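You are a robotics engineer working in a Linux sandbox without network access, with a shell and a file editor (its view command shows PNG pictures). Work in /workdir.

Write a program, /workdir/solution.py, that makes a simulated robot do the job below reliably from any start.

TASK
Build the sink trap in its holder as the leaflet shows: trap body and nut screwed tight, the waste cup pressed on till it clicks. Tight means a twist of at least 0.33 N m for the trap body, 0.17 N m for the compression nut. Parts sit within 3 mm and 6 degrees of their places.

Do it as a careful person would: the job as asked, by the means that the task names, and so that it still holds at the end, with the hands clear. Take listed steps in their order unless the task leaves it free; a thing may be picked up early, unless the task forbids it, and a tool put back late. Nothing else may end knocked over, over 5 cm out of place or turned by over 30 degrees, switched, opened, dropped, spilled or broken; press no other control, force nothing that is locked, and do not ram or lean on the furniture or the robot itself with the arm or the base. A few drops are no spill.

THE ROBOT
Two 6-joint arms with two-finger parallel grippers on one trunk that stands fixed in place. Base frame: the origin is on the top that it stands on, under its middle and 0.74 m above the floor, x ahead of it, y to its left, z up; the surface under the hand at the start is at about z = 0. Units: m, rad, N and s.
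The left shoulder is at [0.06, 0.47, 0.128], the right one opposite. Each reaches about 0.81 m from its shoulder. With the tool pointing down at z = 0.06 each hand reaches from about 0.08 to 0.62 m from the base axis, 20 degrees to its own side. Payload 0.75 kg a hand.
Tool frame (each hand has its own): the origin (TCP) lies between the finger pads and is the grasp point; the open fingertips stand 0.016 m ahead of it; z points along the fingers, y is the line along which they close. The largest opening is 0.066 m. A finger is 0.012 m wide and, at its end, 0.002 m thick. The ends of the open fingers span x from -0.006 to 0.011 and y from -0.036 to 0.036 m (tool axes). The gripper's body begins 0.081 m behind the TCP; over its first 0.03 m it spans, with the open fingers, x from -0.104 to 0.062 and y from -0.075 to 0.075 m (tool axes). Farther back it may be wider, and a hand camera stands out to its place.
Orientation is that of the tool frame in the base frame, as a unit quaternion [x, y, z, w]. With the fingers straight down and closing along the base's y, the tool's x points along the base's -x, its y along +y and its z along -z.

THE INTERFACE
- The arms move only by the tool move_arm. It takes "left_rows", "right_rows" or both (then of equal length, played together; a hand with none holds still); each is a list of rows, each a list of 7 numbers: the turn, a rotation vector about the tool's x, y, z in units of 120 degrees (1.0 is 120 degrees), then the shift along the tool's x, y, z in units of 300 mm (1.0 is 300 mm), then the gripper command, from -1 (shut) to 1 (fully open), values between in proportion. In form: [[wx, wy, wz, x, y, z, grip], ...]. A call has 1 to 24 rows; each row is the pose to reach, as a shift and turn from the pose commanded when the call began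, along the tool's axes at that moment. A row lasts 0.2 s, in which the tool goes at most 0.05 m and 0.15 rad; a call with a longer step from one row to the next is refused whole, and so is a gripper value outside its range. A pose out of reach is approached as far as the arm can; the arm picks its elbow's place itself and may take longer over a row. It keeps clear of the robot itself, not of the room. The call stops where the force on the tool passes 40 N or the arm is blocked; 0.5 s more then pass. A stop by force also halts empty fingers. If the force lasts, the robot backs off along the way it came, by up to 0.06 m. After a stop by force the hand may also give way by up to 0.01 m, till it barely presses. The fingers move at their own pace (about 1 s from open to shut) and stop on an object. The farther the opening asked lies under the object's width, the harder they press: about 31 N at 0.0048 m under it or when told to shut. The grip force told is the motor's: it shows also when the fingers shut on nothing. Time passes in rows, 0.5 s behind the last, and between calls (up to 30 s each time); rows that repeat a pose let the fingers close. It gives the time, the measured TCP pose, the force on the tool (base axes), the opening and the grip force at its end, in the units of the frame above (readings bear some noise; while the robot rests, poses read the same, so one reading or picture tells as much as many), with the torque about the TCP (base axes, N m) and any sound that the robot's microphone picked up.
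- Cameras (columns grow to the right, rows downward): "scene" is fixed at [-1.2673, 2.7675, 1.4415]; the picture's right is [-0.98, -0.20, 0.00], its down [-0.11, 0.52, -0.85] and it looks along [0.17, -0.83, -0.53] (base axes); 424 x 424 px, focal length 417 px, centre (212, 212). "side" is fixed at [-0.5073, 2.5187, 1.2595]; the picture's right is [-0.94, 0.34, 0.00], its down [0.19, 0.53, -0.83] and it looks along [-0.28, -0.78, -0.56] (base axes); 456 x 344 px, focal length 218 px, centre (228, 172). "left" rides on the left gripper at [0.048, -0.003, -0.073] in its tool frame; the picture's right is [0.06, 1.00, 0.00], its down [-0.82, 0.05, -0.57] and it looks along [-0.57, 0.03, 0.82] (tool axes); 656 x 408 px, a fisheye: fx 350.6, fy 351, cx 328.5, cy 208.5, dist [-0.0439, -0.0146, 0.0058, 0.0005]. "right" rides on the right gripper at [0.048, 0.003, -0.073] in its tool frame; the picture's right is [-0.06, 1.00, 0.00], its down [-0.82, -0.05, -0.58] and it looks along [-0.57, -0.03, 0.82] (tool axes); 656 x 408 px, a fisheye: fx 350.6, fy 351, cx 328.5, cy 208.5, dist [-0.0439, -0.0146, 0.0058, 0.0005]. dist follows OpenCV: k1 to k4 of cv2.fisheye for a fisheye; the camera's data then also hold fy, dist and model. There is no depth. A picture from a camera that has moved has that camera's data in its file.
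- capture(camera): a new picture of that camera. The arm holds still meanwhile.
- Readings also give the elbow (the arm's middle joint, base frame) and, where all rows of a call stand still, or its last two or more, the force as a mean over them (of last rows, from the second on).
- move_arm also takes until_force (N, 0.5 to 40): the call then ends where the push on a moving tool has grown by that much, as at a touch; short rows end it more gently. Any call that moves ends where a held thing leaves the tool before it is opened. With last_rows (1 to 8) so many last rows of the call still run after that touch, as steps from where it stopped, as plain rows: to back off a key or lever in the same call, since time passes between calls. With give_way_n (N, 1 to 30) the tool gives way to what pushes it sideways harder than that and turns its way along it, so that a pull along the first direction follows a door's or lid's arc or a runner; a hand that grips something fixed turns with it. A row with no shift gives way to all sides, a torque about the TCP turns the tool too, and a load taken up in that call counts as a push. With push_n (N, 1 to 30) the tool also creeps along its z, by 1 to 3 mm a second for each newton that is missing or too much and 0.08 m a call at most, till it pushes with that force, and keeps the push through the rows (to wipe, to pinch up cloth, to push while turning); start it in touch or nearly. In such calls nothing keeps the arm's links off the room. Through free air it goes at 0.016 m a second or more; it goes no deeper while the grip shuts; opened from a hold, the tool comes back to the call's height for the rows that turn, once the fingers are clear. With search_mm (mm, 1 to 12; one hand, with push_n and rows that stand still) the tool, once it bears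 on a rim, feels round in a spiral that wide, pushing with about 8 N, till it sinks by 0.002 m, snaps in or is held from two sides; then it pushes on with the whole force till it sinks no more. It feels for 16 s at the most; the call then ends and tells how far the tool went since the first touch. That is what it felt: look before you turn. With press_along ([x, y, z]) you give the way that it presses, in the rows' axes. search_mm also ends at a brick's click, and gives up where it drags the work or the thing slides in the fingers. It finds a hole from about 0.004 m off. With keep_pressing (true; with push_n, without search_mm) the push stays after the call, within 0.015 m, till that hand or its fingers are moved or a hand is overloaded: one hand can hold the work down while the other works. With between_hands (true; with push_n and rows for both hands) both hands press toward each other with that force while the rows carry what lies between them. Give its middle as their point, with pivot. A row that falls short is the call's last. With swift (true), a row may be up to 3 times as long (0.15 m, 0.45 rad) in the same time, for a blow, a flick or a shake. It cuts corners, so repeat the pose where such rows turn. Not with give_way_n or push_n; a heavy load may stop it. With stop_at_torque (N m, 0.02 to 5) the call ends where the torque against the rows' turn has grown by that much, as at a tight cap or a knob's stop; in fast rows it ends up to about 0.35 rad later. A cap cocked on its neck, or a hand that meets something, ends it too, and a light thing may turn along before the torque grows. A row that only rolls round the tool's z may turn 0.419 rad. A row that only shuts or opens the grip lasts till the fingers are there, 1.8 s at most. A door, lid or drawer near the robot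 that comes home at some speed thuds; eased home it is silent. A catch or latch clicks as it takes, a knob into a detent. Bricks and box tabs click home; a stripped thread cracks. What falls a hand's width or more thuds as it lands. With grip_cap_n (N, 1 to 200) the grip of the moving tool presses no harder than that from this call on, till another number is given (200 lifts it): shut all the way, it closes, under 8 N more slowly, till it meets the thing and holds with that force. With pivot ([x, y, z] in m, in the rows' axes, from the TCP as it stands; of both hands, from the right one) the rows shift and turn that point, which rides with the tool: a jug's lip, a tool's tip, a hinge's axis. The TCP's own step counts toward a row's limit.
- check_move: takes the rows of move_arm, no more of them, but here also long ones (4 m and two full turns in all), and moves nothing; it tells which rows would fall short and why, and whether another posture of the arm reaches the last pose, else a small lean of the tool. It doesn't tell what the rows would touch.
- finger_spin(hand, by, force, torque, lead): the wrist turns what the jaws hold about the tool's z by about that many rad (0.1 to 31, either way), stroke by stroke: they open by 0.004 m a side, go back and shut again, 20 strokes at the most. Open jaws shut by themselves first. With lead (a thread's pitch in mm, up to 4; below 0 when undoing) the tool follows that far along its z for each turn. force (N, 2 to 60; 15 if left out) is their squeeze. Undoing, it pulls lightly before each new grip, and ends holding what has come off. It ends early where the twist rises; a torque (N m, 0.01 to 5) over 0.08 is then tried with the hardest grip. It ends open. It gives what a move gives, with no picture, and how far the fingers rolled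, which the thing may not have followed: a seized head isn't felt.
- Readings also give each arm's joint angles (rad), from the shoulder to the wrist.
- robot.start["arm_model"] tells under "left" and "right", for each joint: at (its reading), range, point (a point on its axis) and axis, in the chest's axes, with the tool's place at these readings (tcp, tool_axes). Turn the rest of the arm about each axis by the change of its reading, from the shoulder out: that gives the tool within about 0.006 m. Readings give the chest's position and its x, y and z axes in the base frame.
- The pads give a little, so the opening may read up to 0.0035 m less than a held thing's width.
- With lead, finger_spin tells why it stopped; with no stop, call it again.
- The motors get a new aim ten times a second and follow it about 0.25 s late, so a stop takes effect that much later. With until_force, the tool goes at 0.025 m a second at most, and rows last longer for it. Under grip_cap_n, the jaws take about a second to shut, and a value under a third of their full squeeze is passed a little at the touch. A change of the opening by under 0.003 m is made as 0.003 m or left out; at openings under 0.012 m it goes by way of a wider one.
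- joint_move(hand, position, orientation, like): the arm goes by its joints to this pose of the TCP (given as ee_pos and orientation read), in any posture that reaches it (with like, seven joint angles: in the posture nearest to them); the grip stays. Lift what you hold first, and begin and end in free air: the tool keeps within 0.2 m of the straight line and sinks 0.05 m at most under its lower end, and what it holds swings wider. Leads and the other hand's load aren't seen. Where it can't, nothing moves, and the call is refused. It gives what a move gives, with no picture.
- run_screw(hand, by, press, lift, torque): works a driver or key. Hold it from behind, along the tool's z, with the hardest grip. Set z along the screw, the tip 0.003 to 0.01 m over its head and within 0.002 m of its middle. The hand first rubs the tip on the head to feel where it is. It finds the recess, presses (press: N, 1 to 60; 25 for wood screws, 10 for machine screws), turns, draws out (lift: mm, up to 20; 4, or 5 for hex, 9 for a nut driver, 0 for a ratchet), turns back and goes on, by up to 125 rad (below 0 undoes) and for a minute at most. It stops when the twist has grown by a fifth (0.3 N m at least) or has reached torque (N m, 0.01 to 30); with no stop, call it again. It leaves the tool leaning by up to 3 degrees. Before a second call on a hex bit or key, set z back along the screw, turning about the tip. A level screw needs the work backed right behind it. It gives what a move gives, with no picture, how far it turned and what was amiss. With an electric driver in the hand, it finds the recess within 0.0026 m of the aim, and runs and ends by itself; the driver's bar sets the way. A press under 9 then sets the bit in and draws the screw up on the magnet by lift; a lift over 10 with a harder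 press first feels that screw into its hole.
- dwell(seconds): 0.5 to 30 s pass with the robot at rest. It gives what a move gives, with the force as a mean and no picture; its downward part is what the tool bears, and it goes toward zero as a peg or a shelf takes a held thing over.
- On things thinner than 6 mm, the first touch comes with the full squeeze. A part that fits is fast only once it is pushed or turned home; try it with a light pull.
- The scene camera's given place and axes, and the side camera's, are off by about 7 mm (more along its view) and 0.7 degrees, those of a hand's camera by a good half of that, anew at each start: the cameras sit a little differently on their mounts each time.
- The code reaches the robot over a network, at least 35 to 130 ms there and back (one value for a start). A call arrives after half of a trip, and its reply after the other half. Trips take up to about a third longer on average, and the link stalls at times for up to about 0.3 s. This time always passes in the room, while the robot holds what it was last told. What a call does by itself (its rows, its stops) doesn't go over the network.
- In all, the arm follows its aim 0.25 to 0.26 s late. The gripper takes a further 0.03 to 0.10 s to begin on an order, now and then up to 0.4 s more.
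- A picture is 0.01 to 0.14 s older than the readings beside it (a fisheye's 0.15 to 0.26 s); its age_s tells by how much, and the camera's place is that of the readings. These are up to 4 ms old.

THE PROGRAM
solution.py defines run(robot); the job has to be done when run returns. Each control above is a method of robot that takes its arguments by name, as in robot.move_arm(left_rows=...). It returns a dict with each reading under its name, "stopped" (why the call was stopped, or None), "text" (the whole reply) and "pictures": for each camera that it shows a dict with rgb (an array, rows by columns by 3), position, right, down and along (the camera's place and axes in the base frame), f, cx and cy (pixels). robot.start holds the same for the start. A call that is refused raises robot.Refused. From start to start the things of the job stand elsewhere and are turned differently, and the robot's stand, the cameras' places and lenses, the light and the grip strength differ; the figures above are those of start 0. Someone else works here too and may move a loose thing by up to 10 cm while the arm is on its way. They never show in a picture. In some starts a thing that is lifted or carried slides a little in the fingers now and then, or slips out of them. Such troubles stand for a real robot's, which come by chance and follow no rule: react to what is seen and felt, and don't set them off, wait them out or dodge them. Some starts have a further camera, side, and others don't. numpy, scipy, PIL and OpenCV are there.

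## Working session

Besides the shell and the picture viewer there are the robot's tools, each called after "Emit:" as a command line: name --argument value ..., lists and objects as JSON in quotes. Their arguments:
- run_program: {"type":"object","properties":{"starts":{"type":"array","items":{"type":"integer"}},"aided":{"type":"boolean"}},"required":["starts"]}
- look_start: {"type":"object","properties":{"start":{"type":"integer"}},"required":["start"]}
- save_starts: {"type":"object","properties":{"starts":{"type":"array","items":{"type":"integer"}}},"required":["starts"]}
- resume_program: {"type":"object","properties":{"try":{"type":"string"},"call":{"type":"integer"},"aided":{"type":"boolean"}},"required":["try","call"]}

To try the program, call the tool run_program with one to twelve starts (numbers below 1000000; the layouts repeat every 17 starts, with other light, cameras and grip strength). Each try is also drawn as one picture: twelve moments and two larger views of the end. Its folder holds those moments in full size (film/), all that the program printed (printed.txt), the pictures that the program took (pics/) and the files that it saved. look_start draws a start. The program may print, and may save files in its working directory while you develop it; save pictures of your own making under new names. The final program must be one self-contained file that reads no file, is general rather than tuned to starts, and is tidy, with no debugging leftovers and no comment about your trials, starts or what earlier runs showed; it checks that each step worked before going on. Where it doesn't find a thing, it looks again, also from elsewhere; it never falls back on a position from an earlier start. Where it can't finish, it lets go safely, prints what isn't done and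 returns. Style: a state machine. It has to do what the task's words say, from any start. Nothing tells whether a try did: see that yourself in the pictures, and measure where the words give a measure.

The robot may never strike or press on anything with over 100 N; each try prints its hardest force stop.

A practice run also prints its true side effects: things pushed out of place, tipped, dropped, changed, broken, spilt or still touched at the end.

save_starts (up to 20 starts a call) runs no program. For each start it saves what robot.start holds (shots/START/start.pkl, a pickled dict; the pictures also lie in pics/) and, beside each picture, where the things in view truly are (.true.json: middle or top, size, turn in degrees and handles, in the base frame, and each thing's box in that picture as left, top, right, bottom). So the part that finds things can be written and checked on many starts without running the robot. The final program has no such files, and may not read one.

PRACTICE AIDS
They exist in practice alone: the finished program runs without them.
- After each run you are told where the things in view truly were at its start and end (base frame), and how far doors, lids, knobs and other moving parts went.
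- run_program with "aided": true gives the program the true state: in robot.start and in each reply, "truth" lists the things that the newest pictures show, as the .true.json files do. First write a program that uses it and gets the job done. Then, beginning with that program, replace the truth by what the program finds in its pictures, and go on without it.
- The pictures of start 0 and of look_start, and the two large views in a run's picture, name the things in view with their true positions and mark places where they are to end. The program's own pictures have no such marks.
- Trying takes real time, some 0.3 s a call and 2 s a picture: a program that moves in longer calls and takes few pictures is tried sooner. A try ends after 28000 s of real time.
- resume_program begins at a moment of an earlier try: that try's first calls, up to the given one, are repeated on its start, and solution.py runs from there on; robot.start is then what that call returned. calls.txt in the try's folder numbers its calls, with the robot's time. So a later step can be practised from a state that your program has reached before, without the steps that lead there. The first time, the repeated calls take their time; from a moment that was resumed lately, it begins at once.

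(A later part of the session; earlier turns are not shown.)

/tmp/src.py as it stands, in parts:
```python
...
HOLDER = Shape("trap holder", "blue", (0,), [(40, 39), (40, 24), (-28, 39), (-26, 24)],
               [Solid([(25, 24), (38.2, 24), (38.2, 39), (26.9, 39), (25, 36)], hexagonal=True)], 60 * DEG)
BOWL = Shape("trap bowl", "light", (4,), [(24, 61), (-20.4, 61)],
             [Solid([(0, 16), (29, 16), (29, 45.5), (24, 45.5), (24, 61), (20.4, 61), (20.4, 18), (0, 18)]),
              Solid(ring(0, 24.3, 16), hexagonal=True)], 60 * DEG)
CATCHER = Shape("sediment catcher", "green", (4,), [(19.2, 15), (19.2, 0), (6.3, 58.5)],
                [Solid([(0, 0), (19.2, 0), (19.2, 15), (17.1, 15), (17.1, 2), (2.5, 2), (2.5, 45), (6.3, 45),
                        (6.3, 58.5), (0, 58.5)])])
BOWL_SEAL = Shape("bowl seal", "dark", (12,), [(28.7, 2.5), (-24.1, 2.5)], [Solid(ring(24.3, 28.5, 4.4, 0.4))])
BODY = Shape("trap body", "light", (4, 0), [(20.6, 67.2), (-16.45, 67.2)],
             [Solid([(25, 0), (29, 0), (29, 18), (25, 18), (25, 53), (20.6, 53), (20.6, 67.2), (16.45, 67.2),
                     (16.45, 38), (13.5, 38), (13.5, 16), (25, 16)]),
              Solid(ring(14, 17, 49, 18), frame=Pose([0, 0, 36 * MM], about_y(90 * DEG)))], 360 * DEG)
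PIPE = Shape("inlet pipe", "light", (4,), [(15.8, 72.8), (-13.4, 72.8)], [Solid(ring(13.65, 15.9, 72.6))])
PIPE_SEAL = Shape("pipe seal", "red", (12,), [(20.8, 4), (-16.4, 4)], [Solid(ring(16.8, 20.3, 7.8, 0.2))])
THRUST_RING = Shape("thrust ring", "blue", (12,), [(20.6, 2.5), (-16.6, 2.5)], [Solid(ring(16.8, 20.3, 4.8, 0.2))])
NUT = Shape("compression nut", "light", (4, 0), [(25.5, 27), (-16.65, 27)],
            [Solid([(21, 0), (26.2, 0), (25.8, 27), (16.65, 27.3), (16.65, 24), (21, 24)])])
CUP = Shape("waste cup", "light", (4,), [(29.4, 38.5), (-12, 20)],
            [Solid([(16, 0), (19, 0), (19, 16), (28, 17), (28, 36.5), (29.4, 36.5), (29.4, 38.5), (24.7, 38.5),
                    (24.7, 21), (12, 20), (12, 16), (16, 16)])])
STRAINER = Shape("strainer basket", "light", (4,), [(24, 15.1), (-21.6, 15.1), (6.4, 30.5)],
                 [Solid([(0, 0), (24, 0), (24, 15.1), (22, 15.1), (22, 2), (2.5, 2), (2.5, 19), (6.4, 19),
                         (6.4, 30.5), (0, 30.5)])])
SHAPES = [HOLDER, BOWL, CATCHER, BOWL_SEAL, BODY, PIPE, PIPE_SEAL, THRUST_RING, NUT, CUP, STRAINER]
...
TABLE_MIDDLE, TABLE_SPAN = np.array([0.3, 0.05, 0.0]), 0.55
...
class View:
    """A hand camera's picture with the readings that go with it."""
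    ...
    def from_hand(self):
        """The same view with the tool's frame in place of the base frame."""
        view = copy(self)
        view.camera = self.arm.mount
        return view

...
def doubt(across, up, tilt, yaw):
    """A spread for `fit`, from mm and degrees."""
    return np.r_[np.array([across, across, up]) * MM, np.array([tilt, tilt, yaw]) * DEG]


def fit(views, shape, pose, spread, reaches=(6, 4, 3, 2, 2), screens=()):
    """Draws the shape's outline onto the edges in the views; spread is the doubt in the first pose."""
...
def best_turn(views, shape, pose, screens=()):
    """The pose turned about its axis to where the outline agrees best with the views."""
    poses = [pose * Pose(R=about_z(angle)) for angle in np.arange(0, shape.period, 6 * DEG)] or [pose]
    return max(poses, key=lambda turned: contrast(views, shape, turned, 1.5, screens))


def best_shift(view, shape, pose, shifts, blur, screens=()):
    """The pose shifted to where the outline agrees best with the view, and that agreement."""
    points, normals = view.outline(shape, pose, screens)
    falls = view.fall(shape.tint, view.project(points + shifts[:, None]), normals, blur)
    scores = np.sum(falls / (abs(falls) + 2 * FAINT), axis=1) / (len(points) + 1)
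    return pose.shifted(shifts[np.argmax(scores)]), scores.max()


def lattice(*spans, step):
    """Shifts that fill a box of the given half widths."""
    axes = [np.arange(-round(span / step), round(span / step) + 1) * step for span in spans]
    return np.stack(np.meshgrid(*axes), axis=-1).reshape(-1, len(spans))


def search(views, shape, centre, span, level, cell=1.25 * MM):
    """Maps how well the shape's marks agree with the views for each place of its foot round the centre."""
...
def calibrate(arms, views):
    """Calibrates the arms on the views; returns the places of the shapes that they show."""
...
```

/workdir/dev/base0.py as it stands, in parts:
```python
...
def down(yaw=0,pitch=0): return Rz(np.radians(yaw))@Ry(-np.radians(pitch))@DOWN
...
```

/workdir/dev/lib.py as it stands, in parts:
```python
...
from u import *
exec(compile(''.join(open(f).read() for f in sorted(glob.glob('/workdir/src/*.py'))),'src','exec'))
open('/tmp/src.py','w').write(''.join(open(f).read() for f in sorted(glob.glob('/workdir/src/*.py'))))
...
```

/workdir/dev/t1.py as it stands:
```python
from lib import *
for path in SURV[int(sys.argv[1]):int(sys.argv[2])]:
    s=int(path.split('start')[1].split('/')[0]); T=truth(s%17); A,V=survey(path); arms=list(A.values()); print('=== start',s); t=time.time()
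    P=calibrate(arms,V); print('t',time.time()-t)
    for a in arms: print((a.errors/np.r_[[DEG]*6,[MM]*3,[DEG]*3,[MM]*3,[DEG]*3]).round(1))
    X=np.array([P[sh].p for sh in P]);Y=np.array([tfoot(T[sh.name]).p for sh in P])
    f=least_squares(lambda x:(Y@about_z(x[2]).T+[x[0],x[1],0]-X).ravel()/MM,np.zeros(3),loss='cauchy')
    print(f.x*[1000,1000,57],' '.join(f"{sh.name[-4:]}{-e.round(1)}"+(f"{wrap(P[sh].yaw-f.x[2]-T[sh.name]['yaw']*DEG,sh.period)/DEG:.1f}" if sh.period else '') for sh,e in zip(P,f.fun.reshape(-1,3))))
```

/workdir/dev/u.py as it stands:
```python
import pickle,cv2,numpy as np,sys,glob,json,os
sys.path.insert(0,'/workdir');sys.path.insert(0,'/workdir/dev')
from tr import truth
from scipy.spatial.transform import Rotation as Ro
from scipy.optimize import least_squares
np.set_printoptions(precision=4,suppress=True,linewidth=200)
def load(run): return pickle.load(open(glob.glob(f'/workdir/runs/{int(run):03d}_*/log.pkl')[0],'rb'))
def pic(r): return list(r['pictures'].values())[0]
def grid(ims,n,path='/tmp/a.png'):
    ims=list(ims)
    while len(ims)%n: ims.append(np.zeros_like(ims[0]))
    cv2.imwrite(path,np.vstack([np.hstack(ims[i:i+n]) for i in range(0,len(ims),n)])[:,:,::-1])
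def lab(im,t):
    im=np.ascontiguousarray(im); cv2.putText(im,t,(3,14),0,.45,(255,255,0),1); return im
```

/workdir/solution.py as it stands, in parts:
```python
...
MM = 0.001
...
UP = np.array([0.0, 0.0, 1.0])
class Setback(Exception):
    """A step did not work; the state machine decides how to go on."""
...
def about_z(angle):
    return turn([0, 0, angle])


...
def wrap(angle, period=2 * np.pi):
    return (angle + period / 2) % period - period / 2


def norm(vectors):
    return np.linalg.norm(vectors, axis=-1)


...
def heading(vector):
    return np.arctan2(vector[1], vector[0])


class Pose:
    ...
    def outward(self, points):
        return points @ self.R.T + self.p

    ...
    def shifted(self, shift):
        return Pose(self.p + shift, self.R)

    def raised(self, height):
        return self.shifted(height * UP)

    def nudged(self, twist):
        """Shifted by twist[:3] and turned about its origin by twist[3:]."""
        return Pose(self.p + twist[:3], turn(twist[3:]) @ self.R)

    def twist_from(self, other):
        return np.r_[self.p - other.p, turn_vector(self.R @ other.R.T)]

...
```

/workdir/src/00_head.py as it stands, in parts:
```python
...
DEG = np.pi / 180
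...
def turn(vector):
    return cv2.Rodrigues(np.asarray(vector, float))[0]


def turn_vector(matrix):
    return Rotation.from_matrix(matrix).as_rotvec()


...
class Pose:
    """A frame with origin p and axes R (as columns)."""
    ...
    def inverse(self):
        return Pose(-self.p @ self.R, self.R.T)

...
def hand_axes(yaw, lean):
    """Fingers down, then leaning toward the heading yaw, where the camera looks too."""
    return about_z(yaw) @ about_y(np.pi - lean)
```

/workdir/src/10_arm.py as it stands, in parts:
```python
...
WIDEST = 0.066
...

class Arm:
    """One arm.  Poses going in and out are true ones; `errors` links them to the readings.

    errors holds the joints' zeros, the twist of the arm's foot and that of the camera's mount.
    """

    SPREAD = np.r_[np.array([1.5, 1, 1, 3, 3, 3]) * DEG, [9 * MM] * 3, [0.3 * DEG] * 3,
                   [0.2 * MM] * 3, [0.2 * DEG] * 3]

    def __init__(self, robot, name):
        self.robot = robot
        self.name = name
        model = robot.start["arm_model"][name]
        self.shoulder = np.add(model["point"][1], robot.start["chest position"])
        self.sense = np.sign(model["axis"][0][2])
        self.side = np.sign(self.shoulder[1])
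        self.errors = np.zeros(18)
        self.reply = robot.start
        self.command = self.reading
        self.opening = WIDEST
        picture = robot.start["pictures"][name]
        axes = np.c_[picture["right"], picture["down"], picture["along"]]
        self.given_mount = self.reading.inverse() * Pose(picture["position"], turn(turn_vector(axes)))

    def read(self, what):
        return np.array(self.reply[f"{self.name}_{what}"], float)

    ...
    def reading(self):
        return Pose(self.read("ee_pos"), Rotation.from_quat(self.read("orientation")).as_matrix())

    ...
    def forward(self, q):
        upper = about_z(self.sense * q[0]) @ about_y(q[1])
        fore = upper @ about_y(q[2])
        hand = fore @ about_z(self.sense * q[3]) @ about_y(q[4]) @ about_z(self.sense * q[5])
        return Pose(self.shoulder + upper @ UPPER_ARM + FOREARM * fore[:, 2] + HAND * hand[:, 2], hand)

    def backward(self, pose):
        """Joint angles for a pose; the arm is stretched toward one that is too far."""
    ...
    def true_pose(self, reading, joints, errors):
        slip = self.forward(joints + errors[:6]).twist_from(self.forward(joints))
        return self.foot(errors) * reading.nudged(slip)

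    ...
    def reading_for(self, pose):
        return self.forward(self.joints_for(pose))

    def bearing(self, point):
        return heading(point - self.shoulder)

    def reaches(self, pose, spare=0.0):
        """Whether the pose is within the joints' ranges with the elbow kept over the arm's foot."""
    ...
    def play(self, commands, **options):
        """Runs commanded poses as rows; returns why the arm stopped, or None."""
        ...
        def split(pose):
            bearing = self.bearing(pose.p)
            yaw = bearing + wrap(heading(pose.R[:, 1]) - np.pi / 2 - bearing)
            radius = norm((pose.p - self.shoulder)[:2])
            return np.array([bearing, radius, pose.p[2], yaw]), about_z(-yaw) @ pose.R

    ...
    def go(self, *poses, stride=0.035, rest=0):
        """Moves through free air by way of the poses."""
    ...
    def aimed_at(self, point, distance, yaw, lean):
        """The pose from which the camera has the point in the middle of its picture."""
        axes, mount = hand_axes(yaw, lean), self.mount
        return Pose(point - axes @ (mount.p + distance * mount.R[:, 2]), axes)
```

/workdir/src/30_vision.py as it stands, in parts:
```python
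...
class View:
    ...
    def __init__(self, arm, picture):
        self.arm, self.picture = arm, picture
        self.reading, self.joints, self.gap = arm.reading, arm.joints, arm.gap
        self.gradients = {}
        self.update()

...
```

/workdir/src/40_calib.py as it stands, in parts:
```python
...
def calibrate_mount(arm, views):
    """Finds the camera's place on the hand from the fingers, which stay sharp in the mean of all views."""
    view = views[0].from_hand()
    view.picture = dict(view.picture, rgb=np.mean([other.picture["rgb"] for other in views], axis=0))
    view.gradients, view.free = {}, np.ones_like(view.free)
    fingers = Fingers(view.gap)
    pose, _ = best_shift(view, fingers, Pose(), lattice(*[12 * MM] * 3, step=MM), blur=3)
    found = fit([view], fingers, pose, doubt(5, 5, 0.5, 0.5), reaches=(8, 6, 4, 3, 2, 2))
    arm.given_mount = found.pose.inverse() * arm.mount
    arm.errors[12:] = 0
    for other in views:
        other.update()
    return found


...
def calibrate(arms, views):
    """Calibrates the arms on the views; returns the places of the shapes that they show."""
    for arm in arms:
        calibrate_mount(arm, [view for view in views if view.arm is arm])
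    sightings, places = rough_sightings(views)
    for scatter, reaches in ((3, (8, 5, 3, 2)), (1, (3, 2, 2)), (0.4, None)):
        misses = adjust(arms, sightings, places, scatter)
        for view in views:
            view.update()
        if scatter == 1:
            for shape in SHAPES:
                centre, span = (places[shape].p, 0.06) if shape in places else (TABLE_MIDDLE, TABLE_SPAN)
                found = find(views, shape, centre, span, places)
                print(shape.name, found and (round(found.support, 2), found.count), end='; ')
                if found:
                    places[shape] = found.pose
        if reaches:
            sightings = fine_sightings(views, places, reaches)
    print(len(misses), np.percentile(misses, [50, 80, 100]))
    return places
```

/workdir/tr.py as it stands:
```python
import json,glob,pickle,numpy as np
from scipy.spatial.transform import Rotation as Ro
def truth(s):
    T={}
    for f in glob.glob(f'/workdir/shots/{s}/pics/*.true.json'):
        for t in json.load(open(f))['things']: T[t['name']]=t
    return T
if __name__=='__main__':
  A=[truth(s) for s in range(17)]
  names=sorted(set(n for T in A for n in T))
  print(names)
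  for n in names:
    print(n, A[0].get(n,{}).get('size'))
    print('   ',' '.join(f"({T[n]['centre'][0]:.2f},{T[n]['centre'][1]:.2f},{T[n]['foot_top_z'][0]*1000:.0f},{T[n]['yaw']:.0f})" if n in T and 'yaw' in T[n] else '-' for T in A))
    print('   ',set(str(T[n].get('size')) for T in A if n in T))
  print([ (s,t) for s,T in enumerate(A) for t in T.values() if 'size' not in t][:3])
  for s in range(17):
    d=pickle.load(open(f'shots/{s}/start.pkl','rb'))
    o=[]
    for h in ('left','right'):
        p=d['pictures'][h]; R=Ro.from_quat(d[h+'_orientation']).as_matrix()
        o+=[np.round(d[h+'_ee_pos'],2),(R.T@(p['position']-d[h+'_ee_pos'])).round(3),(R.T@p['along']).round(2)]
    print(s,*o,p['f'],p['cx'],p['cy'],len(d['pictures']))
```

```bash
cd /workdir && python3 - <<'E'
s=open('/workdir/src/10_arm.py').read()
old=s[s.index('        picture = robot.start["pictures"][name]'):s.index("    def read(self")]
s=s.replace(old,'''        self.stated_mount = self.reading.inverse() * stated_camera(robot.start["pictures"][name])
        self.seen_mount = self.stated_mount

''').replace("self.given_mount","self.seen_mount")
s=s.replace('''class Arm:''','''def stated_camera(picture):
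    return Pose(picture["position"], turn(turn_vector(np.c_[picture["right"], picture["down"], picture["along"]])))


class Arm:''')
open('/workdir/src/10_arm.py','w').write(s)
s=open('/workdir/src/30_vision.py').read()
s=s.replace('''        self.reading, self.joints, self.gap = arm.reading, arm.joints, arm.gap
''','''        self.reading = stated_camera(picture) * arm.stated_mount.inverse()
        self.joints, self.gap = arm.joints, arm.gap
''')
open('/workdir/src/30_vision.py','w').write(s)
s=open('/workdir/src/40_calib.py').read()
s=s.replace("given_mount","seen_mount").replace("found and (round(found.support, 2), found.count)","found and '%.2f'%found.support")
open('/workdir/src/40_calib.py','w').write(s)
E
sed -i 's/T=truth(s%17); A,V=survey(path)/A,V=survey(path); T={t["name"]:t for l in pickle.load(open(path,"rb"))[1] for t in l[4]}/' dev/t1.py
cat > dev/e1.py <<'E'
import pickle
def run(robot):
    a=Arm(robot,'left'); LOG=[]
    a.go(Pose([.33,.08,.15],hand_axes(-50*DEG,0)))
    q0=a.backward(a.command)
    for k in list(range(0,12))+list(range(12,-12,-1))+list(range(-12,7))+[6]*8:
        q=q0+k*.1*DEG*np.array([1,1,-1,1,1,1]); a.play([a.forward(q)])
        LOG.append((k,a.backward(a.reading)-q0,a.reply['clock']))
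    pickle.dump(LOG,open('log.pkl','wb'))
    print(open('/workdir/tr.py').read()[:20])
E
cat src/00_head.py src/10_arm.py dev/e1.py > solution.py
cd dev && export OMP_NUM_THREADS=1 OPENBLAS_NUM_THREADS=1 && (python3 t1.py 6 8 > /tmp/o1 2>&1 & python3 t1.py 8 10 > /tmp/o2 2>&1; wait; cat /tmp/o1 /tmp/o2)
```

```text
=== start 26
trap holder 0.56; trap bowl 0.66; sediment catcher 0.51; bowl seal 0.71; trap body 0.46; inlet pipe 0.49; pipe seal 0.75; thrust ring 0.80; compression nut 0.53; waste cup 0.38; strainer basket 0.48; 59 [0.2602 0.3771 1.675 ]
t 23.93842911720276
[ 0.2 -0.1 -0.6 -1.2 -1.3 -2.4 -2.4  0.1 -2.3  0.2  0.2 -0.  -0.1 -0.3 -0.   0.3 -0.   0. ]
[-0.8 -0.4 -0.   2.8 -1.2  4.5  2.4 -0.1 -1.5 -0.3 -0.1 -0.   0.   0.3  0.  -0.2  0.1  0. ]
[6.1658 1.6933 0.068 ] lder[ 0.4  0.3 -0.1]0.4 seal[-0.2  0.3  0.1] ring[ 0.2 -0.3  0.1] cher[ 0.4 -0.3  0.3] seal[-0.1 -0.  -0.1] sket[-0.1 -0.4 -0. ]  cup[-0.2  0.2 -0. ] bowl[-0.1 -0.2 -0.1]2.7 body[-0.4 -2.1  2. ]-0.3 pipe[ 0.1  0.4 -0.2]  nut[-0.   0.6 -0.7]
=== start 27
trap holder 0.60; trap bowl 0.67; sediment catcher 0.63; bowl seal 0.73; trap body 0.50; inlet pipe 0.59; pipe seal 0.78; thrust ring 0.82; compression nut 0.63; waste cup 0.49; strainer basket 0.58; 63 [0.2552 0.3707 0.9231]
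t 26.19849920272827
[ 0.4 -0.5 -0.2 -1.7 -0.8  4.2 -3.1  1.7 -2.6  0.1  0.3 -0.  -0.2  0.1  0.   0.2 -0.2 -0. ]
[-1.  -0.2 -0.3  3.9  0.5  2.4  3.1 -1.7  0.2 -0.1  0.1 -0.  -0.1  0.3  0.  -0.1  0.   0. ]
[2.6675 2.6948 0.1428] lder[-0.3  0.  -0.1]0.5 seal[-0.5  0.5  0. ] ring[-0.5  0.3 -0. ] cher[0.5 0.1 0.4] seal[ 0.3 -0.2 -0.2] sket[ 0.5  0.2 -0.1]  cup[ 0.5 -0.7  0. ] bowl[-0.4  0.2 -0.1]0.5 body[ 0.  -0.1 -1.8]0.2 pipe[-0.5 -0.6  0. ]  nut[ 0.3  0.  -1.1]
=== start 28
trap holder 0.42; trap bowl 0.69; sediment catcher 0.59; bowl seal 0.74; trap body 0.52; inlet pipe 0.69; pipe seal 0.80; thrust ring 0.82; compression nut 0.65; waste cup 0.40; strainer basket 0.50; 58 [0.243  0.3883 0.8368]
t 29.02019762992859
[ 0.  -0.1 -0.2 -0.7  0.7 -0.9  1.6 -1.3 -0.3  0.1  0.3  0.   0.   0.3 -0.   0.1  0.   0. ]
[ 0.5 -0.4  0.  -1.5 -1.  -4.7 -1.6  1.3 -0.2 -0.2  0.2  0.   0.  -0.1  0.   0.1  0.1 -0. ]
[ 0.4951 -0.0199  0.176 ] lder[ 0.4 -0.5 -0.1]0.3 seal[-0.1 -0.3  0.2] ring[-0.2  0.4  0. ] cher[-0.1 -0.5  0.6] seal[-0.2 -0.  -0.3] sket[-0.1 -0.3 -0.1]  cup[ 0.1  0.2 -0. ] bowl[-0.5  0.5 -0.2]-1.3 body[ 0.9  0.1 -0.3]0.3 pipe[-0.  -0.1 -0.1]  nut[ 0.1  0.5 -1.2]
=== start 32
trap holder 0.61; trap bowl 0.69; sediment catcher 0.61; bowl seal 0.75; trap body 0.51; inlet pipe 0.62; pipe seal 0.69; thrust ring 0.77; compression nut 0.58; waste cup 0.38; strainer basket 0.59; 59 [0.2706 0.4956 1.4486]
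t 29.249648809432983
[ 0.1 -0.2  0.4 -2.5  0.3 -1.1  3.  -2.   0.9  0.3 -0.   0.  -0.3 -0.   0.   0.2  0.   0. ]
[ 1.5  0.4 -0.5 -3.3 -3.3  0.6 -3.   2.   0.  -0.1  0.1  0.1  0.   0.1  0.1 -0.1  0.1  0. ]
[6.0278 0.954  0.5059] lder[ 0.4  0.1 -0.2]-0.3 seal[ 0.2 -0.  -0.1] ring[-0.1 -0.2  0.2] cher[0.6 0.3 0.4] seal[-0.  -0.1 -0.3] sket[ 0.1 -0.2 -0. ]  cup[-0.1 -0.4 -0. ] bowl[-0.   0.7 -0.1]-1.7 body[-0.6  0.4 -1. ]0.3 pipe[ 0.  -0.2  0. ]  nut[-0.7 -0.2  1. ]
```

Emit:
run_program --starts '[0,1]' --aided true

```text
start 0: the program ran to its end; ended at 50 s after 64 calls; force stops 0; side effects: none; picture: runs/010_start0/film.png
truly, at the start (base frame, m): trap holder middle [0.346, 0.06, 0.02], turned 132.0 degrees; trap bowl middle [0.364, 0.4, 0.035], turned -81.0 degrees; sediment catcher middle [0.382, 0.281, 0.034], turned -81.0 degrees; bowl seal middle [0.298, 0.268, 0.015], turned -81.0 degrees; inlet pipe middle [0.385, -0.15, 0.041], turned -90.0 degrees; pipe seal middle [0.3, -0.15, 0.016], turned -90.0 degrees; thrust ring middle [0.22, -0.15, 0.015], turned -90.0 degrees; strainer basket middle [0.307, -0.26, 0.02], turned -90.0 degrees; trap body middle [0.249, 0.405, 0.038], turned 146.0 degrees; compression nut middle [0.23, -0.26, 0.018], turned -90.0 degrees; waste cup middle [0.385, -0.26, 0.024], turned -90.0 degrees; grey parts tray middle [0.299, 0.329, 0.008], turned -81.0 degrees; black parts tray middle [0.305, -0.215, 0.008], turned -90.0 degrees; sink trap leaflet middle [0.598, 0.107, 0.133], turned -94.0 degrees
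truly, at the end (base frame, m): trap holder middle [0.346, 0.06, 0.02], turned 132.0 degrees; trap bowl middle [0.364, 0.4, 0.035], turned -81.0 degrees; sediment catcher middle [0.382, 0.281, 0.034], turned -81.0 degrees; bowl seal middle [0.298, 0.268, 0.015], turned -81.0 degrees; inlet pipe middle [0.385, -0.15, 0.041], turned -90.0 degrees; pipe seal middle [0.3, -0.15, 0.016], turned -90.0 degrees; thrust ring middle [0.22, -0.15, 0.015], turned -90.0 degrees; strainer basket middle [0.307, -0.26, 0.02], turned -90.0 degrees; trap body middle [0.249, 0.405, 0.038], turned 146.0 degrees; compression nut middle [0.23, -0.26, 0.018], turned -90.0 degrees; waste cup middle [0.385, -0.26, 0.024], turned -90.0 degrees; black parts tray middle [0.305, -0.215, 0.008], turned -90.0 degrees; sink trap leaflet middle [0.598, 0.107, 0.133], turned -94.0 degrees; grey parts tray middle [0.299, 0.329, 0.008], turned -81.0 degrees
import json,glob,pic

start 1: the program ran to its end; ended at 51 s after 64 calls; force stops 0; side effects: none; picture: runs/010_start1/film.png
truly, at the start (base frame, m): trap holder middle [0.288, -0.024, 0.02], turned -105.0 degrees; trap bowl middle [0.337, 0.299, 0.035], turned -89.0 degrees; sediment catcher middle [0.34, 0.179, 0.034], turned -89.0 degrees; bowl seal middle [0.255, 0.177, 0.015], turned -89.0 degrees; inlet pipe middle [0.328, -0.262, 0.041], turned -88.0 degrees; pipe seal middle [0.243, -0.264, 0.016], turned -88.0 degrees; thrust ring middle [0.163, -0.267, 0.015], turned -88.0 degrees; strainer basket middle [0.254, -0.374, 0.02], turned -88.0 degrees; trap body middle [0.205, 0.382, 0.034], turned -59.0 degrees; compression nut middle [0.163, -0.365, 0.018], turned -77.0 degrees; waste cup middle [0.332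, -0.372, 0.024], turned -88.0 degrees; sink trap leaflet middle [0.541, 0.075, 0.133], turned -97.0 degrees; grey parts tray middle [0.263, 0.237, 0.008], turned -89.0 degrees; black parts tray middle [0.25, -0.329, 0.008], turned -88.0 degrees; yellow t-shirt middle [0.348, -0.625, 0.036], its own corners (two of the hem, then the upper outer ends) [[0.313, -0.57, 0.006], [0.327, -0.609, 0.006], [0.299, -0.704, 0.009], [0.441, -0.588, 0.005]], the middle of its top edge [0.394, -0.705, 0.013], 25% lying open
truly, at the end (base frame, m): trap holder middle [0.288, -0.024, 0.02], turned -105.0 degrees; trap bowl middle [0.337, 0.299, 0.035], turned -89.0 degrees; sediment catcher middle [0.34, 0.179, 0.034], turned -89.0 degrees; bowl seal middle [0.255, 0.177, 0.015], turned -89.0 degrees; inlet pipe middle [0.328, -0.262, 0.041], turned -88.0 degrees; pipe seal middle [0.243, -0.264, 0.016], turned -88.0 degrees; thrust ring middle [0.163, -0.267, 0.015], turned -88.0 degrees; strainer basket middle [0.254, -0.374, 0.02], turned -88.0 degrees; trap body middle [0.205, 0.382, 0.034], turned -59.0 degrees; compression nut middle [0.163, -0.365, 0.018], turned -77.0 degrees; waste cup middle [0.332, -0.372, 0.024], turned -88.0 degrees; sink trap leaflet middle [0.541, 0.075, 0.133], turned -97.0 degrees; grey parts tray middle [0.263, 0.237, 0.008], turned -89.0 degrees; black parts tray middle [0.25, -0.329, 0.008], turned -88.0 degrees; yellow t-shirt middle [0.348, -0.625, 0.036], its own corners (two of the hem, then the upper outer ends) [[0.313, -0.57, 0.006], [0.327, -0.609, 0.006], [0.299, -0.704, 0.009], [0.441, -0.588, 0.005]], the middle of its top edge [0.394, -0.705, 0.013], 25% lying open
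import json,glob,pic
```

```bash
cd /workdir/dev && cat >> u.py <<'E'
def plot(series,w=480,h=320,title=''):
    im=np.full((h,w,3),255,np.uint8); A=np.vstack([np.c_[x,y] for x,y in series]); lo,hi=A.min(0),A.max(0); d=np.maximum(hi-lo,1e-9)
    C=[(220,0,0),(0,140,0),(0,0,230),(200,120,0),(150,0,150),(0,150,150)]
    f=lambda P:np.round(np.c_[45+(P[:,0]-lo[0])/d[0]*(w-55),h-20-(P[:,1]-lo[1])/d[1]*(h-45)]).astype(np.int32)
    for t in np.linspace(0,1,5):
        p=f(np.array([lo+d*t]))[0].tolist(); cv2.line(im,(45,p[1]),(w,p[1]),(225,225,225)); cv2.line(im,(p[0],20),(p[0],h-20),(225,225,225))
        cv2.putText(im,'%.4g'%(lo+d*t)[1],(0,p[1]+4),0,.38,(0,0,0)); cv2.putText(im,'%.4g'%(lo+d*t)[0],(p[0]-25,h-5),0,.38,(0,0,0))
    for i,(x,y) in enumerate(series):
        P=f(np.c_[x,y]); cv2.polylines(im,[P],False,C[i%6],1,cv2.LINE_AA); [cv2.circle(im,tuple(p.tolist()),2,C[i%6],-1) for p in P]
    cv2.putText(im,title,(50,14),0,.45,(0,0,0)); return im
E
python3 -c "
from u import *
ims=[]
for j in range(6):
    S=[]
    for s in (0,1):
        L=pickle.load(open(f'../runs/010_start{s}/log.pkl','rb')); S.append(([l[0]*.1 for l in L],[np.degrees(l[1][j])*(-1 if j==2 else 1) for l in L]))
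    ims.append(plot(S,title='joint %d'%j))
grid(ims,3)"
```

```text
(no output)
```

View /tmp/a.png

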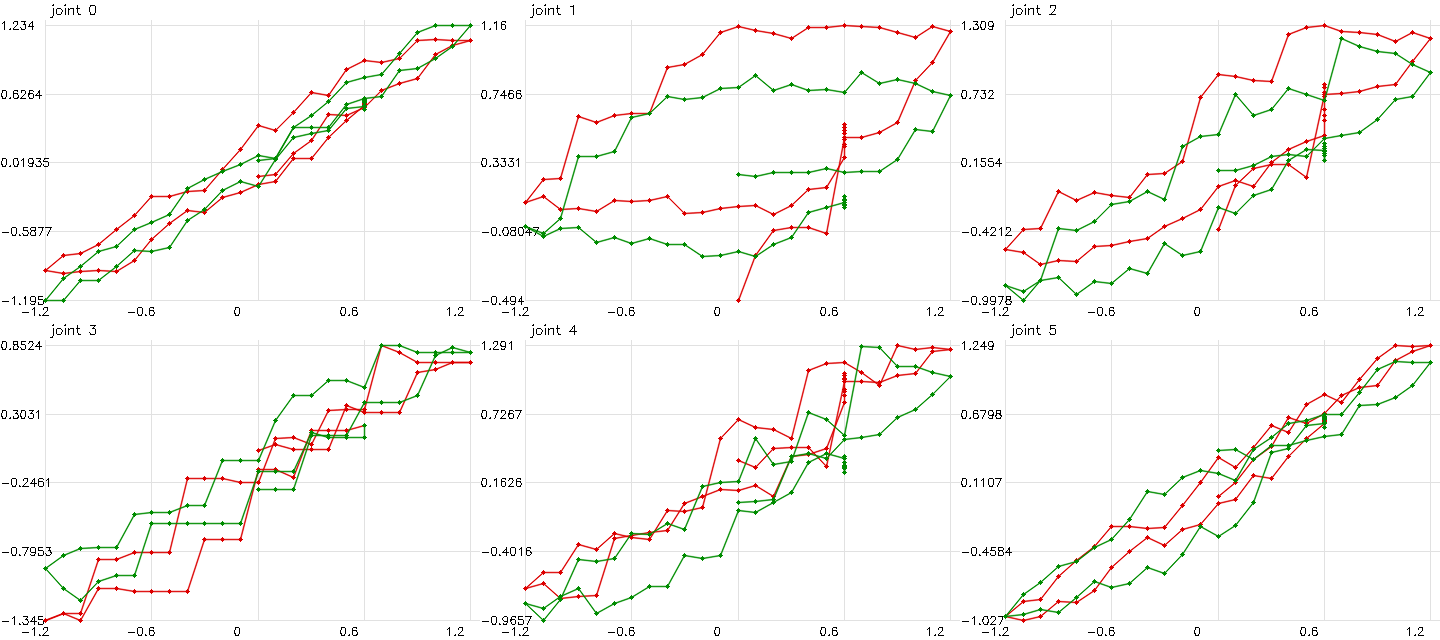

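```bash
cd /workdir && python3 - <<'E'
s=open('/workdir/src/10_arm.py').read()
s+='''
    def step(self, goal, frame, sink, gain):
        """Lowers the command by sink and corrects it sideways toward the goal of a frame that rides on the tool."""
        twist = goal.twist_from(self.pose * frame) * gain * np.array([1, 1, 0, 0.6, 0.6, 0.6])
        twist[2] = -sink
        commanded = self.true_pose(self.command, self.backward(self.command), self.errors)
        stopped = self.play([self.reading_for((commanded * frame).nudged(twist) * frame.inverse())])
        if stopped:
            raise Setback(stopped)
        return (self.pose * frame).p - goal.p

    @property
    def lag(self):
        """How far the hand stands above its command, which grows as it presses down."""
        return self.reading.p[2] - self.command.p[2]

    def lower(self, goal, frame=Pose(), stride=3 * MM, gain=0.6, most_lag=0.014):
        """Sinks stepwise to the goal; returns the height left when something holds the hand up before."""
        height = (self.pose * frame).p[2] - goal.p[2]
        while height > 0.5 * MM and self.lag < most_lag:
            height = self.step(goal, frame, np.clip(height, MM, stride), gain)[2]
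        return height

    def grip(self, opening, force=200):
        self.opening = opening
        self.play([self.command] * 2, grip_cap_n=force)

    def look(self):
        return View(self, self.robot.capture(camera=self.name)["pictures"][self.name])
'''
open('/workdir/src/10_arm.py','w').write(s)
E
cat > src/50_plan.py <<'E'


# ---------------------------------------------------------------- planning

@dataclass
class Step:
    """One picture of the leaflet.  Heights are those of the part's foot over the table, in mm."""

    shape: Shape
    onto: Shape         # the part whose rim it has to meet
    entry: float        # where it meets that rim
    seat: float         # where it ends
    width: float        # between the fingers
    tips: float         # the fingertips over its foot
    squeeze: float      # N
    torque: float = 0   # N m, if it is screwed
    press: float = 0    # N, if it is pressed on


STEPS = [
    Step(BOWL, HOLDER, entry=39, seat=24, width=48, tips=48, squeeze=25),
    Step(CATCHER, BOWL, entry=86, seat=42, width=13, tips=47, squeeze=20),
    Step(BOWL_SEAL, BOWL, entry=86, seat=70, width=57, tips=-3, squeeze=3),
    Step(BODY, BOWL, entry=86, seat=74, width=41, tips=56, squeeze=25, torque=0.45),
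    Step(PIPE, BODY, entry=142, seat=112, width=32, tips=53, squeeze=20),
    Step(PIPE_SEAL, PIPE, entry=185, seat=142, width=41, tips=-2, squeeze=3),
    Step(THRUST_RING, PIPE, entry=185, seat=150, width=41, tips=-3, squeeze=8),
    Step(NUT, PIPE, entry=185, seat=130, width=52, tips=8, squeeze=20, torque=0.25),
    Step(CUP, PIPE, entry=185, seat=169, width=59, tips=20, squeeze=25, press=25),
    Step(STRAINER, CUP, entry=208, seat=190, width=13, tips=20, squeeze=20),
]
FINGER_POINTS = np.array([(x, side * y, z) for side in (1, -1) for x, y, z in (
    (4, 2, 16), (14, 14, -12), (-11, 4, -12), (24, 35, -35), (-20, 6, -35), (24, 42, -60))]) * MM
HAND_POINTS = np.array([(x, y, z) for x in (-104, -70, -35, 0, 30, 62) for y in (-75, -38, 0, 38, 75)
                        for z in (-81, -125)] + [(55, y, -68) for y in (-20, 20)]
                       + [(x, 0, z) for x in (-45, 45) for z in (-160, -200)]) * MM


def grasp_pose(step, place, yaw, lean):
    axes = hand_axes(yaw, lean)
    tip = np.array([2 + 8 * np.sin(lean), 0, 16]) * MM
    return Pose(place.p + step.tips * MM * UP - axes @ tip, axes)


def clearance(pose, opening, places, but=None):
    """The hand's distance from the parts and from the unknown ground beyond them, where leaflet and basket stand."""
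    hand = pose.outward(HAND_POINTS)
    points = np.vstack([hand, pose.outward(FINGER_POINTS + np.sign(FINGER_POINTS) * [0, opening / 2, 0])])
    feet = np.array([place.p for place in places.values()])
    x, y, z = points.T
    gaps = [hand[:, 2] - 0.008,
            feet[:, 0].max() + 0.07 + 0.35 * z - x,
            np.maximum(y - feet[:, 1].min() + 0.07, z - 0.085),
            np.hypot(x - 0.03, y) - 0.06]
    for shape, place in places.items():
        if shape is not but:
            gaps.append(np.maximum(norm((points - place.p)[:, :2]) - shape.radius, z - place.p[2] - shape.height))
    return np.concatenate(gaps).min()
E
cat > src/60_builder.py <<'E'


# ----------------------------------------------------------- state machine

SURVEY = [(0.27, 0.28, 0, -15), (0.30, 0.40, -60, -15), (0.30, 0.24, 70, -20), (0.24, 0.24, 100, -15),
          (0.28, 0.25, -90, 0), (0.22, 0.10, -20, -10)]


class Builder:
    def __init__(self, robot):
        self.robot = robot
        self.arms = [Arm(robot, name) for name in ("left", "right")]
        self.places = {}
        self.done = 0
        self.arm = None
        self.grasp = None
        self.held = None

    @property
    def step(self):
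        return STEPS[self.done]

    @property
    def axis(self):
        return self.places[self.step.onto].p * [1, 1, 0]

    def run(self, state="survey"):
        while state:
            state = getattr(self, state)()

    def survey_poses(self, arm):
        return [Pose([x, arm.side * y, 0.2], hand_axes(arm.side * yaw * DEG, lean * DEG)) for x, y, yaw, lean in SURVEY]

    def park(self, arm):
        self.travel(arm, Pose([0.27, arm.side * 0.33, 0.2], hand_axes(-arm.side * 0.5, 0)))

    def travel(self, arm, goal, rest=0, height=0.125):
        here = arm.pose
        if norm((goal.p - here.p)[:2]) < 0.03:
            return arm.go(goal, rest=rest)
        height = max(height, here.p[2], goal.p[2])
        ways = [pose.raised(height - pose.p[2]) for pose in (here, goal) if height - pose.p[2] > 0.005]
        arm.go(*ways, goal, rest=rest)

    def survey(self):
        views = []
        for arm in self.arms:
            arm.go(self.survey_poses(arm)[0])
        for arm in self.arms:
            for pose in filter(arm.reaches, self.survey_poses(arm)):
                arm.go(pose, rest=2)
                views.append(arm.look())
            spots, scores = max((search([view], HOLDER, TABLE_MIDDLE, 0.3, 0, 2 * MM) for view in views[-2:]),
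                                key=lambda result: result[1].max())
            holder = spots[np.argmax(scores)] + HOLDER.crown
            for swing, least_lean, distance in ((-50, 0, 0.2), (0, 25, 0.27), (50, 0, 0.2), (0, -15, 0.17)):
                poses = [arm.aimed_at(holder, distance, arm.bearing(holder) + swing * DEG, lean * DEG)
                         for lean in range(least_lean, 50, 5)]
                poses = [pose.raised(max(0.12 - pose.p[2], 0)) for pose in poses]
                for pose in [pose for pose in poses if arm.reaches(pose, 0.005)][:1]:
                    arm.go(pose, rest=2)
                    views.append(arm.look())
            self.park(arm)
        self.places = calibrate(self.arms, views)
        return "plan"

    def plan(self):
        step = self.step
        place = self.places[step.shape]
        options = []
        for arm in self.arms:
            for lean in np.arange(0, 46, 5) * DEG:
                over = grasp_pose(step, Pose(self.axis).raised((step.entry + 25) * MM), arm.bearing(self.axis), lean)
                if not arm.reaches(over, 0.002):
                    continue
                for swing in np.arange(-135, 136, 15) * DEG:
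                    grasp = grasp_pose(step, place, arm.bearing(place.p) + swing, lean)
                    if arm.reaches(grasp, 0.01) and arm.reaches(grasp.raised(over.p[2] - grasp.p[2] + 0.04), 0.005):
                        room = clearance(grasp, WIDEST, self.places, step.shape)
                        cost = lean + 0.1 * abs(swing) + 40 * max(0.025 - room, 0)
                        if step.tips < 0:
                            cost += abs(grasp.R[0, 1]) ** 4
                        options.append((cost, arm, grasp, room, lean, swing))
        _, arm, self.grasp, *info = min(options, key=lambda option: option[0])
        print('plan', step.shape.name, arm.name, np.array(info) / [MM, DEG, DEG])
        if self.arm not in (None, arm):
            self.park(self.arm)
        self.arm = arm
        return "pick"

    def pick(self):
        step, arm, shape = self.step, self.arm, self.step.shape
        place = self.places[shape]
        depth = shape.height - step.tips * MM
        views = []
        if shape is BOWL:
            for swing in (-30, 30):
                self.travel(arm, arm.aimed_at(place.p + 0.05 * UP, 0.17, arm.bearing(place.p) + swing * DEG, 20 * DEG), rest=2)
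                views.append(arm.look())
            place = fit(views, shape, best_turn(views, shape, place), doubt(2, 1, 0.01, 5)).pose
        self.travel(arm, self.grasp.raised(depth + 0.02), rest=2)
        view = arm.look()
        found = fit([view], shape, place, doubt(3, 0.5, 0.01, 0.01), reaches=(10, 6, 4, 3, 2, 2))
        print('pick', found.support, (found.pose.p - self.places[shape].p) / MM, found.pose.yaw / DEG)
        self.grasp = self.grasp.shifted(found.pose.p - self.places[shape].p)
        place = self.places[shape] = found.pose
        arm.opening = min(WIDEST, (step.width + 14) * MM)
        arm.lower(self.grasp, stride=5 * MM)
        arm.grip(0, step.squeeze)
        print('gap', arm.gap, arm.read("grasp_force"))
        self.held = arm.pose.inverse() * place
        arm.go(self.grasp.raised(0.03), stride=0.01, rest=2)
        self.measure()
        return "carry"

    def measure(self):
        arm, shape = self.arm, self.step.shape
        view = arm.look()
        found = fit([view.from_hand()], shape, self.held, doubt(3, 3, 5, 5), reaches=(12, 8, 5, 3, 2, 2))
        print('held', arm.gap, round(found.support, 2), found.pose.twist_from(self.held) / doubt(1, 1, 1, 1))
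        return view

    def carry(self):
        step, arm = self.step, self.arm
        yaw = heading(self.grasp.R[:, 1]) - np.pi / 2
        swing = arm.bearing(self.axis) - yaw
        if step.shape is BOWL:
            swing += wrap(self.places[HOLDER].yaw - self.places[BOWL].yaw - swing, 60 * DEG)
        goal = Pose(self.axis + step.entry * MM * UP, about_z(self.places[step.shape].yaw + swing))
        over = goal.raised(0.02) * self.held.inverse()
        back = -0.055 * about_z(arm.bearing(self.axis))[:, 0]
        for pose in (over.shifted(back), over):
            self.travel(arm, pose, rest=2, height=0 if pose is over else 0.11 + step.tips * MM)
            view = self.measure()
            found = fit([view], step.onto, self.places[step.onto], doubt(3, 3, 0.01, 0.01), reaches=(12, 8, 5, 3, 2, 2),
                        screens=[(step.shape, arm.pose * self.held)])
            print('target', round(found.support, 2), found.count, (found.pose.p - self.places[step.onto].p) / MM)
            if pose is not over and found.support > 0.3:
                self.places[step.onto] = found.pose
        self.goal = Pose(self.axis + step.entry * MM * UP, goal.R)
        return "set"

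    def set(self):
        step, arm = self.step, self.arm
        arm.lower(self.goal, self.held, stride=2.5 * MM)
        self.measure()
        seat = self.goal.raised((step.seat - step.entry - min(step.tips - 1, 0)) * MM)
        left = arm.lower(seat, self.held, gain=0, most_lag=arm.lag + 5 * MM)
        print('left', left / MM)
        self.measure()
        return "release"

    def release(self):
        step, arm = self.step, self.arm
        arm.grip(min(WIDEST, (step.width + 10) * MM))
        arm.go(self.goal.raised(0.02) * self.held.inverse(), stride=0.015)
        arm.opening = WIDEST
        views = []
        place = Pose(self.axis + step.seat * MM * UP, self.goal.R)
        top = place.p + step.shape.crown
        for swing in (-25, 25):
            poses = [arm.aimed_at(top + 0.025 * UP, 0.16, arm.bearing(top) + swing * DEG, lean * DEG) for lean in range(10, 50, 5)]
            arm.go(next(filter(arm.reaches, poses)), rest=2)
            views.append(arm.look())
        place, _ = best_shift(views[0], step.shape, place, lattice(0, 0, 0.02, step=MM), 1.5)
        found = fit(views, step.shape, place, doubt(3, 3, 0.01, 0.01))
        print('check', round(found.support, 2), (found.pose.p - self.axis) / MM)
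        self.places[step.shape] = found.pose
        self.done += 1
        return "plan" if self.done < len(STEPS) else None


def run(robot):
    Builder(robot).run()
E
cat > dev/hooks.py <<'E'

# ======== dev hooks
import pickle,os,sys,traceback
np.set_printoptions(precision=2,suppress=True,linewidth=200)
_BY={s.name:s for s in SHAPES}
def _enc(x):
    if isinstance(x,Pose): return ('#P',x.p,x.R)
    if isinstance(x,Shape): return ('#S',x.name)
    if isinstance(x,Arm): return ('#A',x.name)
    if isinstance(x,dict): return ('#D',[(_enc(k),_enc(v)) for k,v in x.items()])
    if isinstance(x,(list,tuple)): return ('#L',[_enc(v) for v in x])
    if isinstance(x,View): return None
    return x
def _dec(x,A):
    if not isinstance(x,tuple): return x
    return {'#P':lambda:Pose(x[1],x[2]),'#S':lambda:_BY[x[1]],'#A':lambda:A[x[1]],'#D':lambda:{_dec(k,A):_dec(v,A) for k,v in x[1]},'#L':lambda:[_dec(v,A) for v in x[1]]}[x[0]]()
_TR=open('trace.txt','w'); _print=print
def tr(*a,**k): _print(*a,file=_TR,flush=True,**k)
def print(*a,**k):
    tr(*a,**k)
    if not QUIET: _print(*a,**k)
class _Proxy:
    def __init__(s,r,n,start): s.r=r; s.n=n; s.start=start; s.truth=None; s.clock=0
    def __getattr__(s,k):
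        f=getattr(s.r,k)
        if k=='Refused': return f
        def g(**kw):
            s.n+=1; rep=f(**kw); s.clock=rep.get('clock',s.clock)
            if k=='capture': s.truth=rep.get('truth')
            else:
                extra=[l for l in rep['text'].split('\n') if not l.startswith(('left','right','clock','chest'))]
                if extra: tr('   #%d %s:'%(s.n,k),' | '.join(extra)[:600])
            rep.pop('truth',None)
            return rep
        return g
def run(robot):
    ck=pickle.load(open(RESUME,'rb')) if RESUME else None
    start=ck['start'] if ck else {k:v for k,v in robot.start.items() if k!='pictures'}
    if not ck: start['pictures']={h:{k:v for k,v in robot.start['pictures'][h].items() if k!='rgb'} for h in('left','right')}
    rb=_Proxy(robot,ck['n'] if ck else 0,start); B=Builder(rb); A={a.name:a for a in B.arms}; tag=['']
    os.makedirs('ck',exist_ok=True); VF=open('views.pkl','wb')
    def dump(): return dict(n=rb.n,start=start,B={k:_enc(v) for k,v in B.__dict__.items() if k!='robot' and not callable(v)},A={h:{k:_enc(v) for k,v in a.__dict__.items() if k!='robot'} for h,a in A.items()})
    if ck:
        for k,v in ck['B'].items(): setattr(B,k,_dec(v,A))
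        for h in A:
            for k,v in ck['A'][h].items(): setattr(A[h],k,_dec(v,A))
    look,step=Arm.look,Arm.step
    def look2(a):
        v=look(a); pickle.dump(dict(dump(),tag=tag[0],arm=a.name,pic=v.picture,truth=rb.truth),VF); VF.flush()
        if rb.truth and B.done<len(STEPS) and B.places:
            tr('   view',rb.n,[(t['name'][-6:],t['centre'][:2],t['foot_top_z'],t['tilt'],t.get('yaw')) for t in rb.truth if t['name'] in(B.step.shape.name,B.step.onto.name)])
        else: tr('   view',rb.n)
        return v
    def step2(a,goal,frame,*r,**k):
        e=step(a,goal,frame,*r,**k); tr('      s',rb.n,(e/MM).round(1),((a.pose*frame).twist_from(goal)[3:]/DEG).round(1),'lag %.1f'%(a.lag/MM),a.read('wrist_force')); return e
    Arm.look,Arm.step=look2,step2
    class Stop(BaseException): pass
    def wrapst(name):
        f=getattr(B,name)
        def g():
            tag[0]=f'{B.done}{name}'; tr(f'== {tag[0]} call {rb.n} t {rb.clock}')
            pickle.dump(dict(dump(),state=name),open(f'ck/{rb.n}_{tag[0]}.pkl','wb'))
            if tag[0]==STOP: raise Stop()
            return f()
        g.__name__=name; setattr(B,name,g)
    for name in STATES: wrapst(name)
    try:
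        if 'experiment' in globals(): experiment(B,rb)
        elif ck: B.run(ck['state'])
        else: B.run()
    except Stop: pass
    except Exception: _print(traceback.format_exc()[-900:]); tr(traceback.format_exc())
    _print('END',tag[0],rb.n)
E
cat > mk.py <<'E'
#!/usr/bin/env python3
# usage: mk.py [from=RUN:tag] [stop=tag] [exp=file] [loud=1] | final
import sys,glob,re
o=dict(a.split('=') if '=' in a else (a,1) for a in sys.argv[1:])
src=''.join(open(f).read() for f in sorted(glob.glob('/workdir/src/*.py')))
if 'final' not in o:
    res=None
    if 'from' in o:
        r,t=o['from'].split(':'); c=sorted(glob.glob(f'/workdir/runs/{r}*/ck/*_{t}.pkl')+glob.glob(f'/workdir/runs/{r}*/ck/{t}.pkl'),key=lambda p:int(p.split('/')[-1].split('_')[0])); res=c[0]; print('resume',res)
    B=src[src.index('class Builder'):]
    states=sorted(set(n for n in re.findall(r'"(\w+)"',B) if f'    def {n}(self):' in B))
    src+=f"\nRESUME={res!r}; STOP={o.get('stop')!r}; STATES={states}; QUIET={'loud' not in o}\n"+open('/workdir/dev/hooks.py').read()
    if 'exp' in o: src+=open(o['exp']).read()
else:
    src=''.join(l for l in src.splitlines(True) if not l.strip().startswith('tr('))
compile(src,'s','exec'); open('/workdir/solution.py','w').write(src)
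E
chmod +x mk.py; ./mk.py stop=3release
```

```text
(no output)
```

Emit:
run_program --starts '[0]' --aided true

```text
start 0: the program ran to its end; ended at 193 s after 144 calls; force stops 0; side effects: none; picture: runs/011_start0/film.png
truly, at the start (base frame, m): trap holder middle [0.346, 0.06, 0.02], turned 132.0 degrees; trap bowl middle [0.364, 0.4, 0.035], turned -81.0 degrees; sediment catcher middle [0.382, 0.281, 0.034], turned -81.0 degrees; bowl seal middle [0.298, 0.268, 0.015], turned -81.0 degrees; inlet pipe middle [0.385, -0.15, 0.041], turned -90.0 degrees; pipe seal middle [0.3, -0.15, 0.016], turned -90.0 degrees; thrust ring middle [0.22, -0.15, 0.015], turned -90.0 degrees; strainer basket middle [0.307, -0.26, 0.02], turned -90.0 degrees; trap body middle [0.249, 0.405, 0.038], turned 146.0 degrees; compression nut middle [0.23, -0.26, 0.018], turned -90.0 degrees; waste cup middle [0.385, -0.26, 0.024], turned -90.0 degrees; grey parts tray middle [0.299, 0.329, 0.008], turned -81.0 degrees; black parts tray middle [0.305, -0.215, 0.008], turned -90.0 degrees; sink trap leaflet middle [0.598, 0.107, 0.133], turned -94.0 degrees
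truly, at the end (base frame, m): trap holder middle [0.346, 0.06, 0.02], turned 132.0 degrees; trap bowl middle [0.346, 0.061, 0.056], turned -168.0 degrees; sediment catcher middle [0.346, 0.061, 0.071], turned -45.0 degrees; bowl seal middle [0.296, 0.268, 0.015], turned -82.0 degrees; inlet pipe middle [0.385, -0.15, 0.041], turned -90.0 degrees; thrust ring middle [0.22, -0.15, 0.015], turned -90.0 degrees; strainer basket middle [0.307, -0.26, 0.02], turned -90.0 degrees; trap body middle [0.248, 0.406, 0.038], turned 146.0 degrees; compression nut middle [0.23, -0.26, 0.018], turned -90.0 degrees; waste cup middle [0.385, -0.26, 0.024], turned -90.0 degrees; grey parts tray middle [0.298, 0.33, 0.008], turned -82.0 degrees; black parts tray middle [0.305, -0.215, 0.008], turned -90.0 degrees; yellow t-shirt middle [0.398, -0.525, 0.036], its own corners (two of the hem, then the upper outer ends) [[0.363, -0.469, 0.006], [0.377, -0.509, 0.006], [0.348, -0.604, 0.009], [0.491, -0.488, 0.005]], the middle of its top edge [0.444, -0.605, 0.013], 25% lying open; washing basket middle [0.41, -0.518, 0.038], turned -180.0 degrees; sink trap leaflet middle [0.598, 0.107, 0.133], turned -94.0 degrees
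Traceback (most recent call last):
  File "solution.py", line 1060, in run
    else: B.run()
          ~~~~~^^
  File "solution.py", line 843, in run
    state = getattr(self, state)()
  File "solution.py", line 1054, in g
    return f()
  File "solution.py", line 926, in pick
    arm.go(self.grasp.raised(0.03), stride=0.01, rest=2)
    ~~~~~~^^^^^^^^^^^^^^^^^^^^^^^^^^^^^^^^^^^^^^^^^^^^^^
  File "solution.py", line 260, in go
    raise Setback(stopped)
<run_path>.Setback: stopped in row 6 (left hand): the held thing left the tool; the commanded pose is now the measured one

END 2pick 144
```

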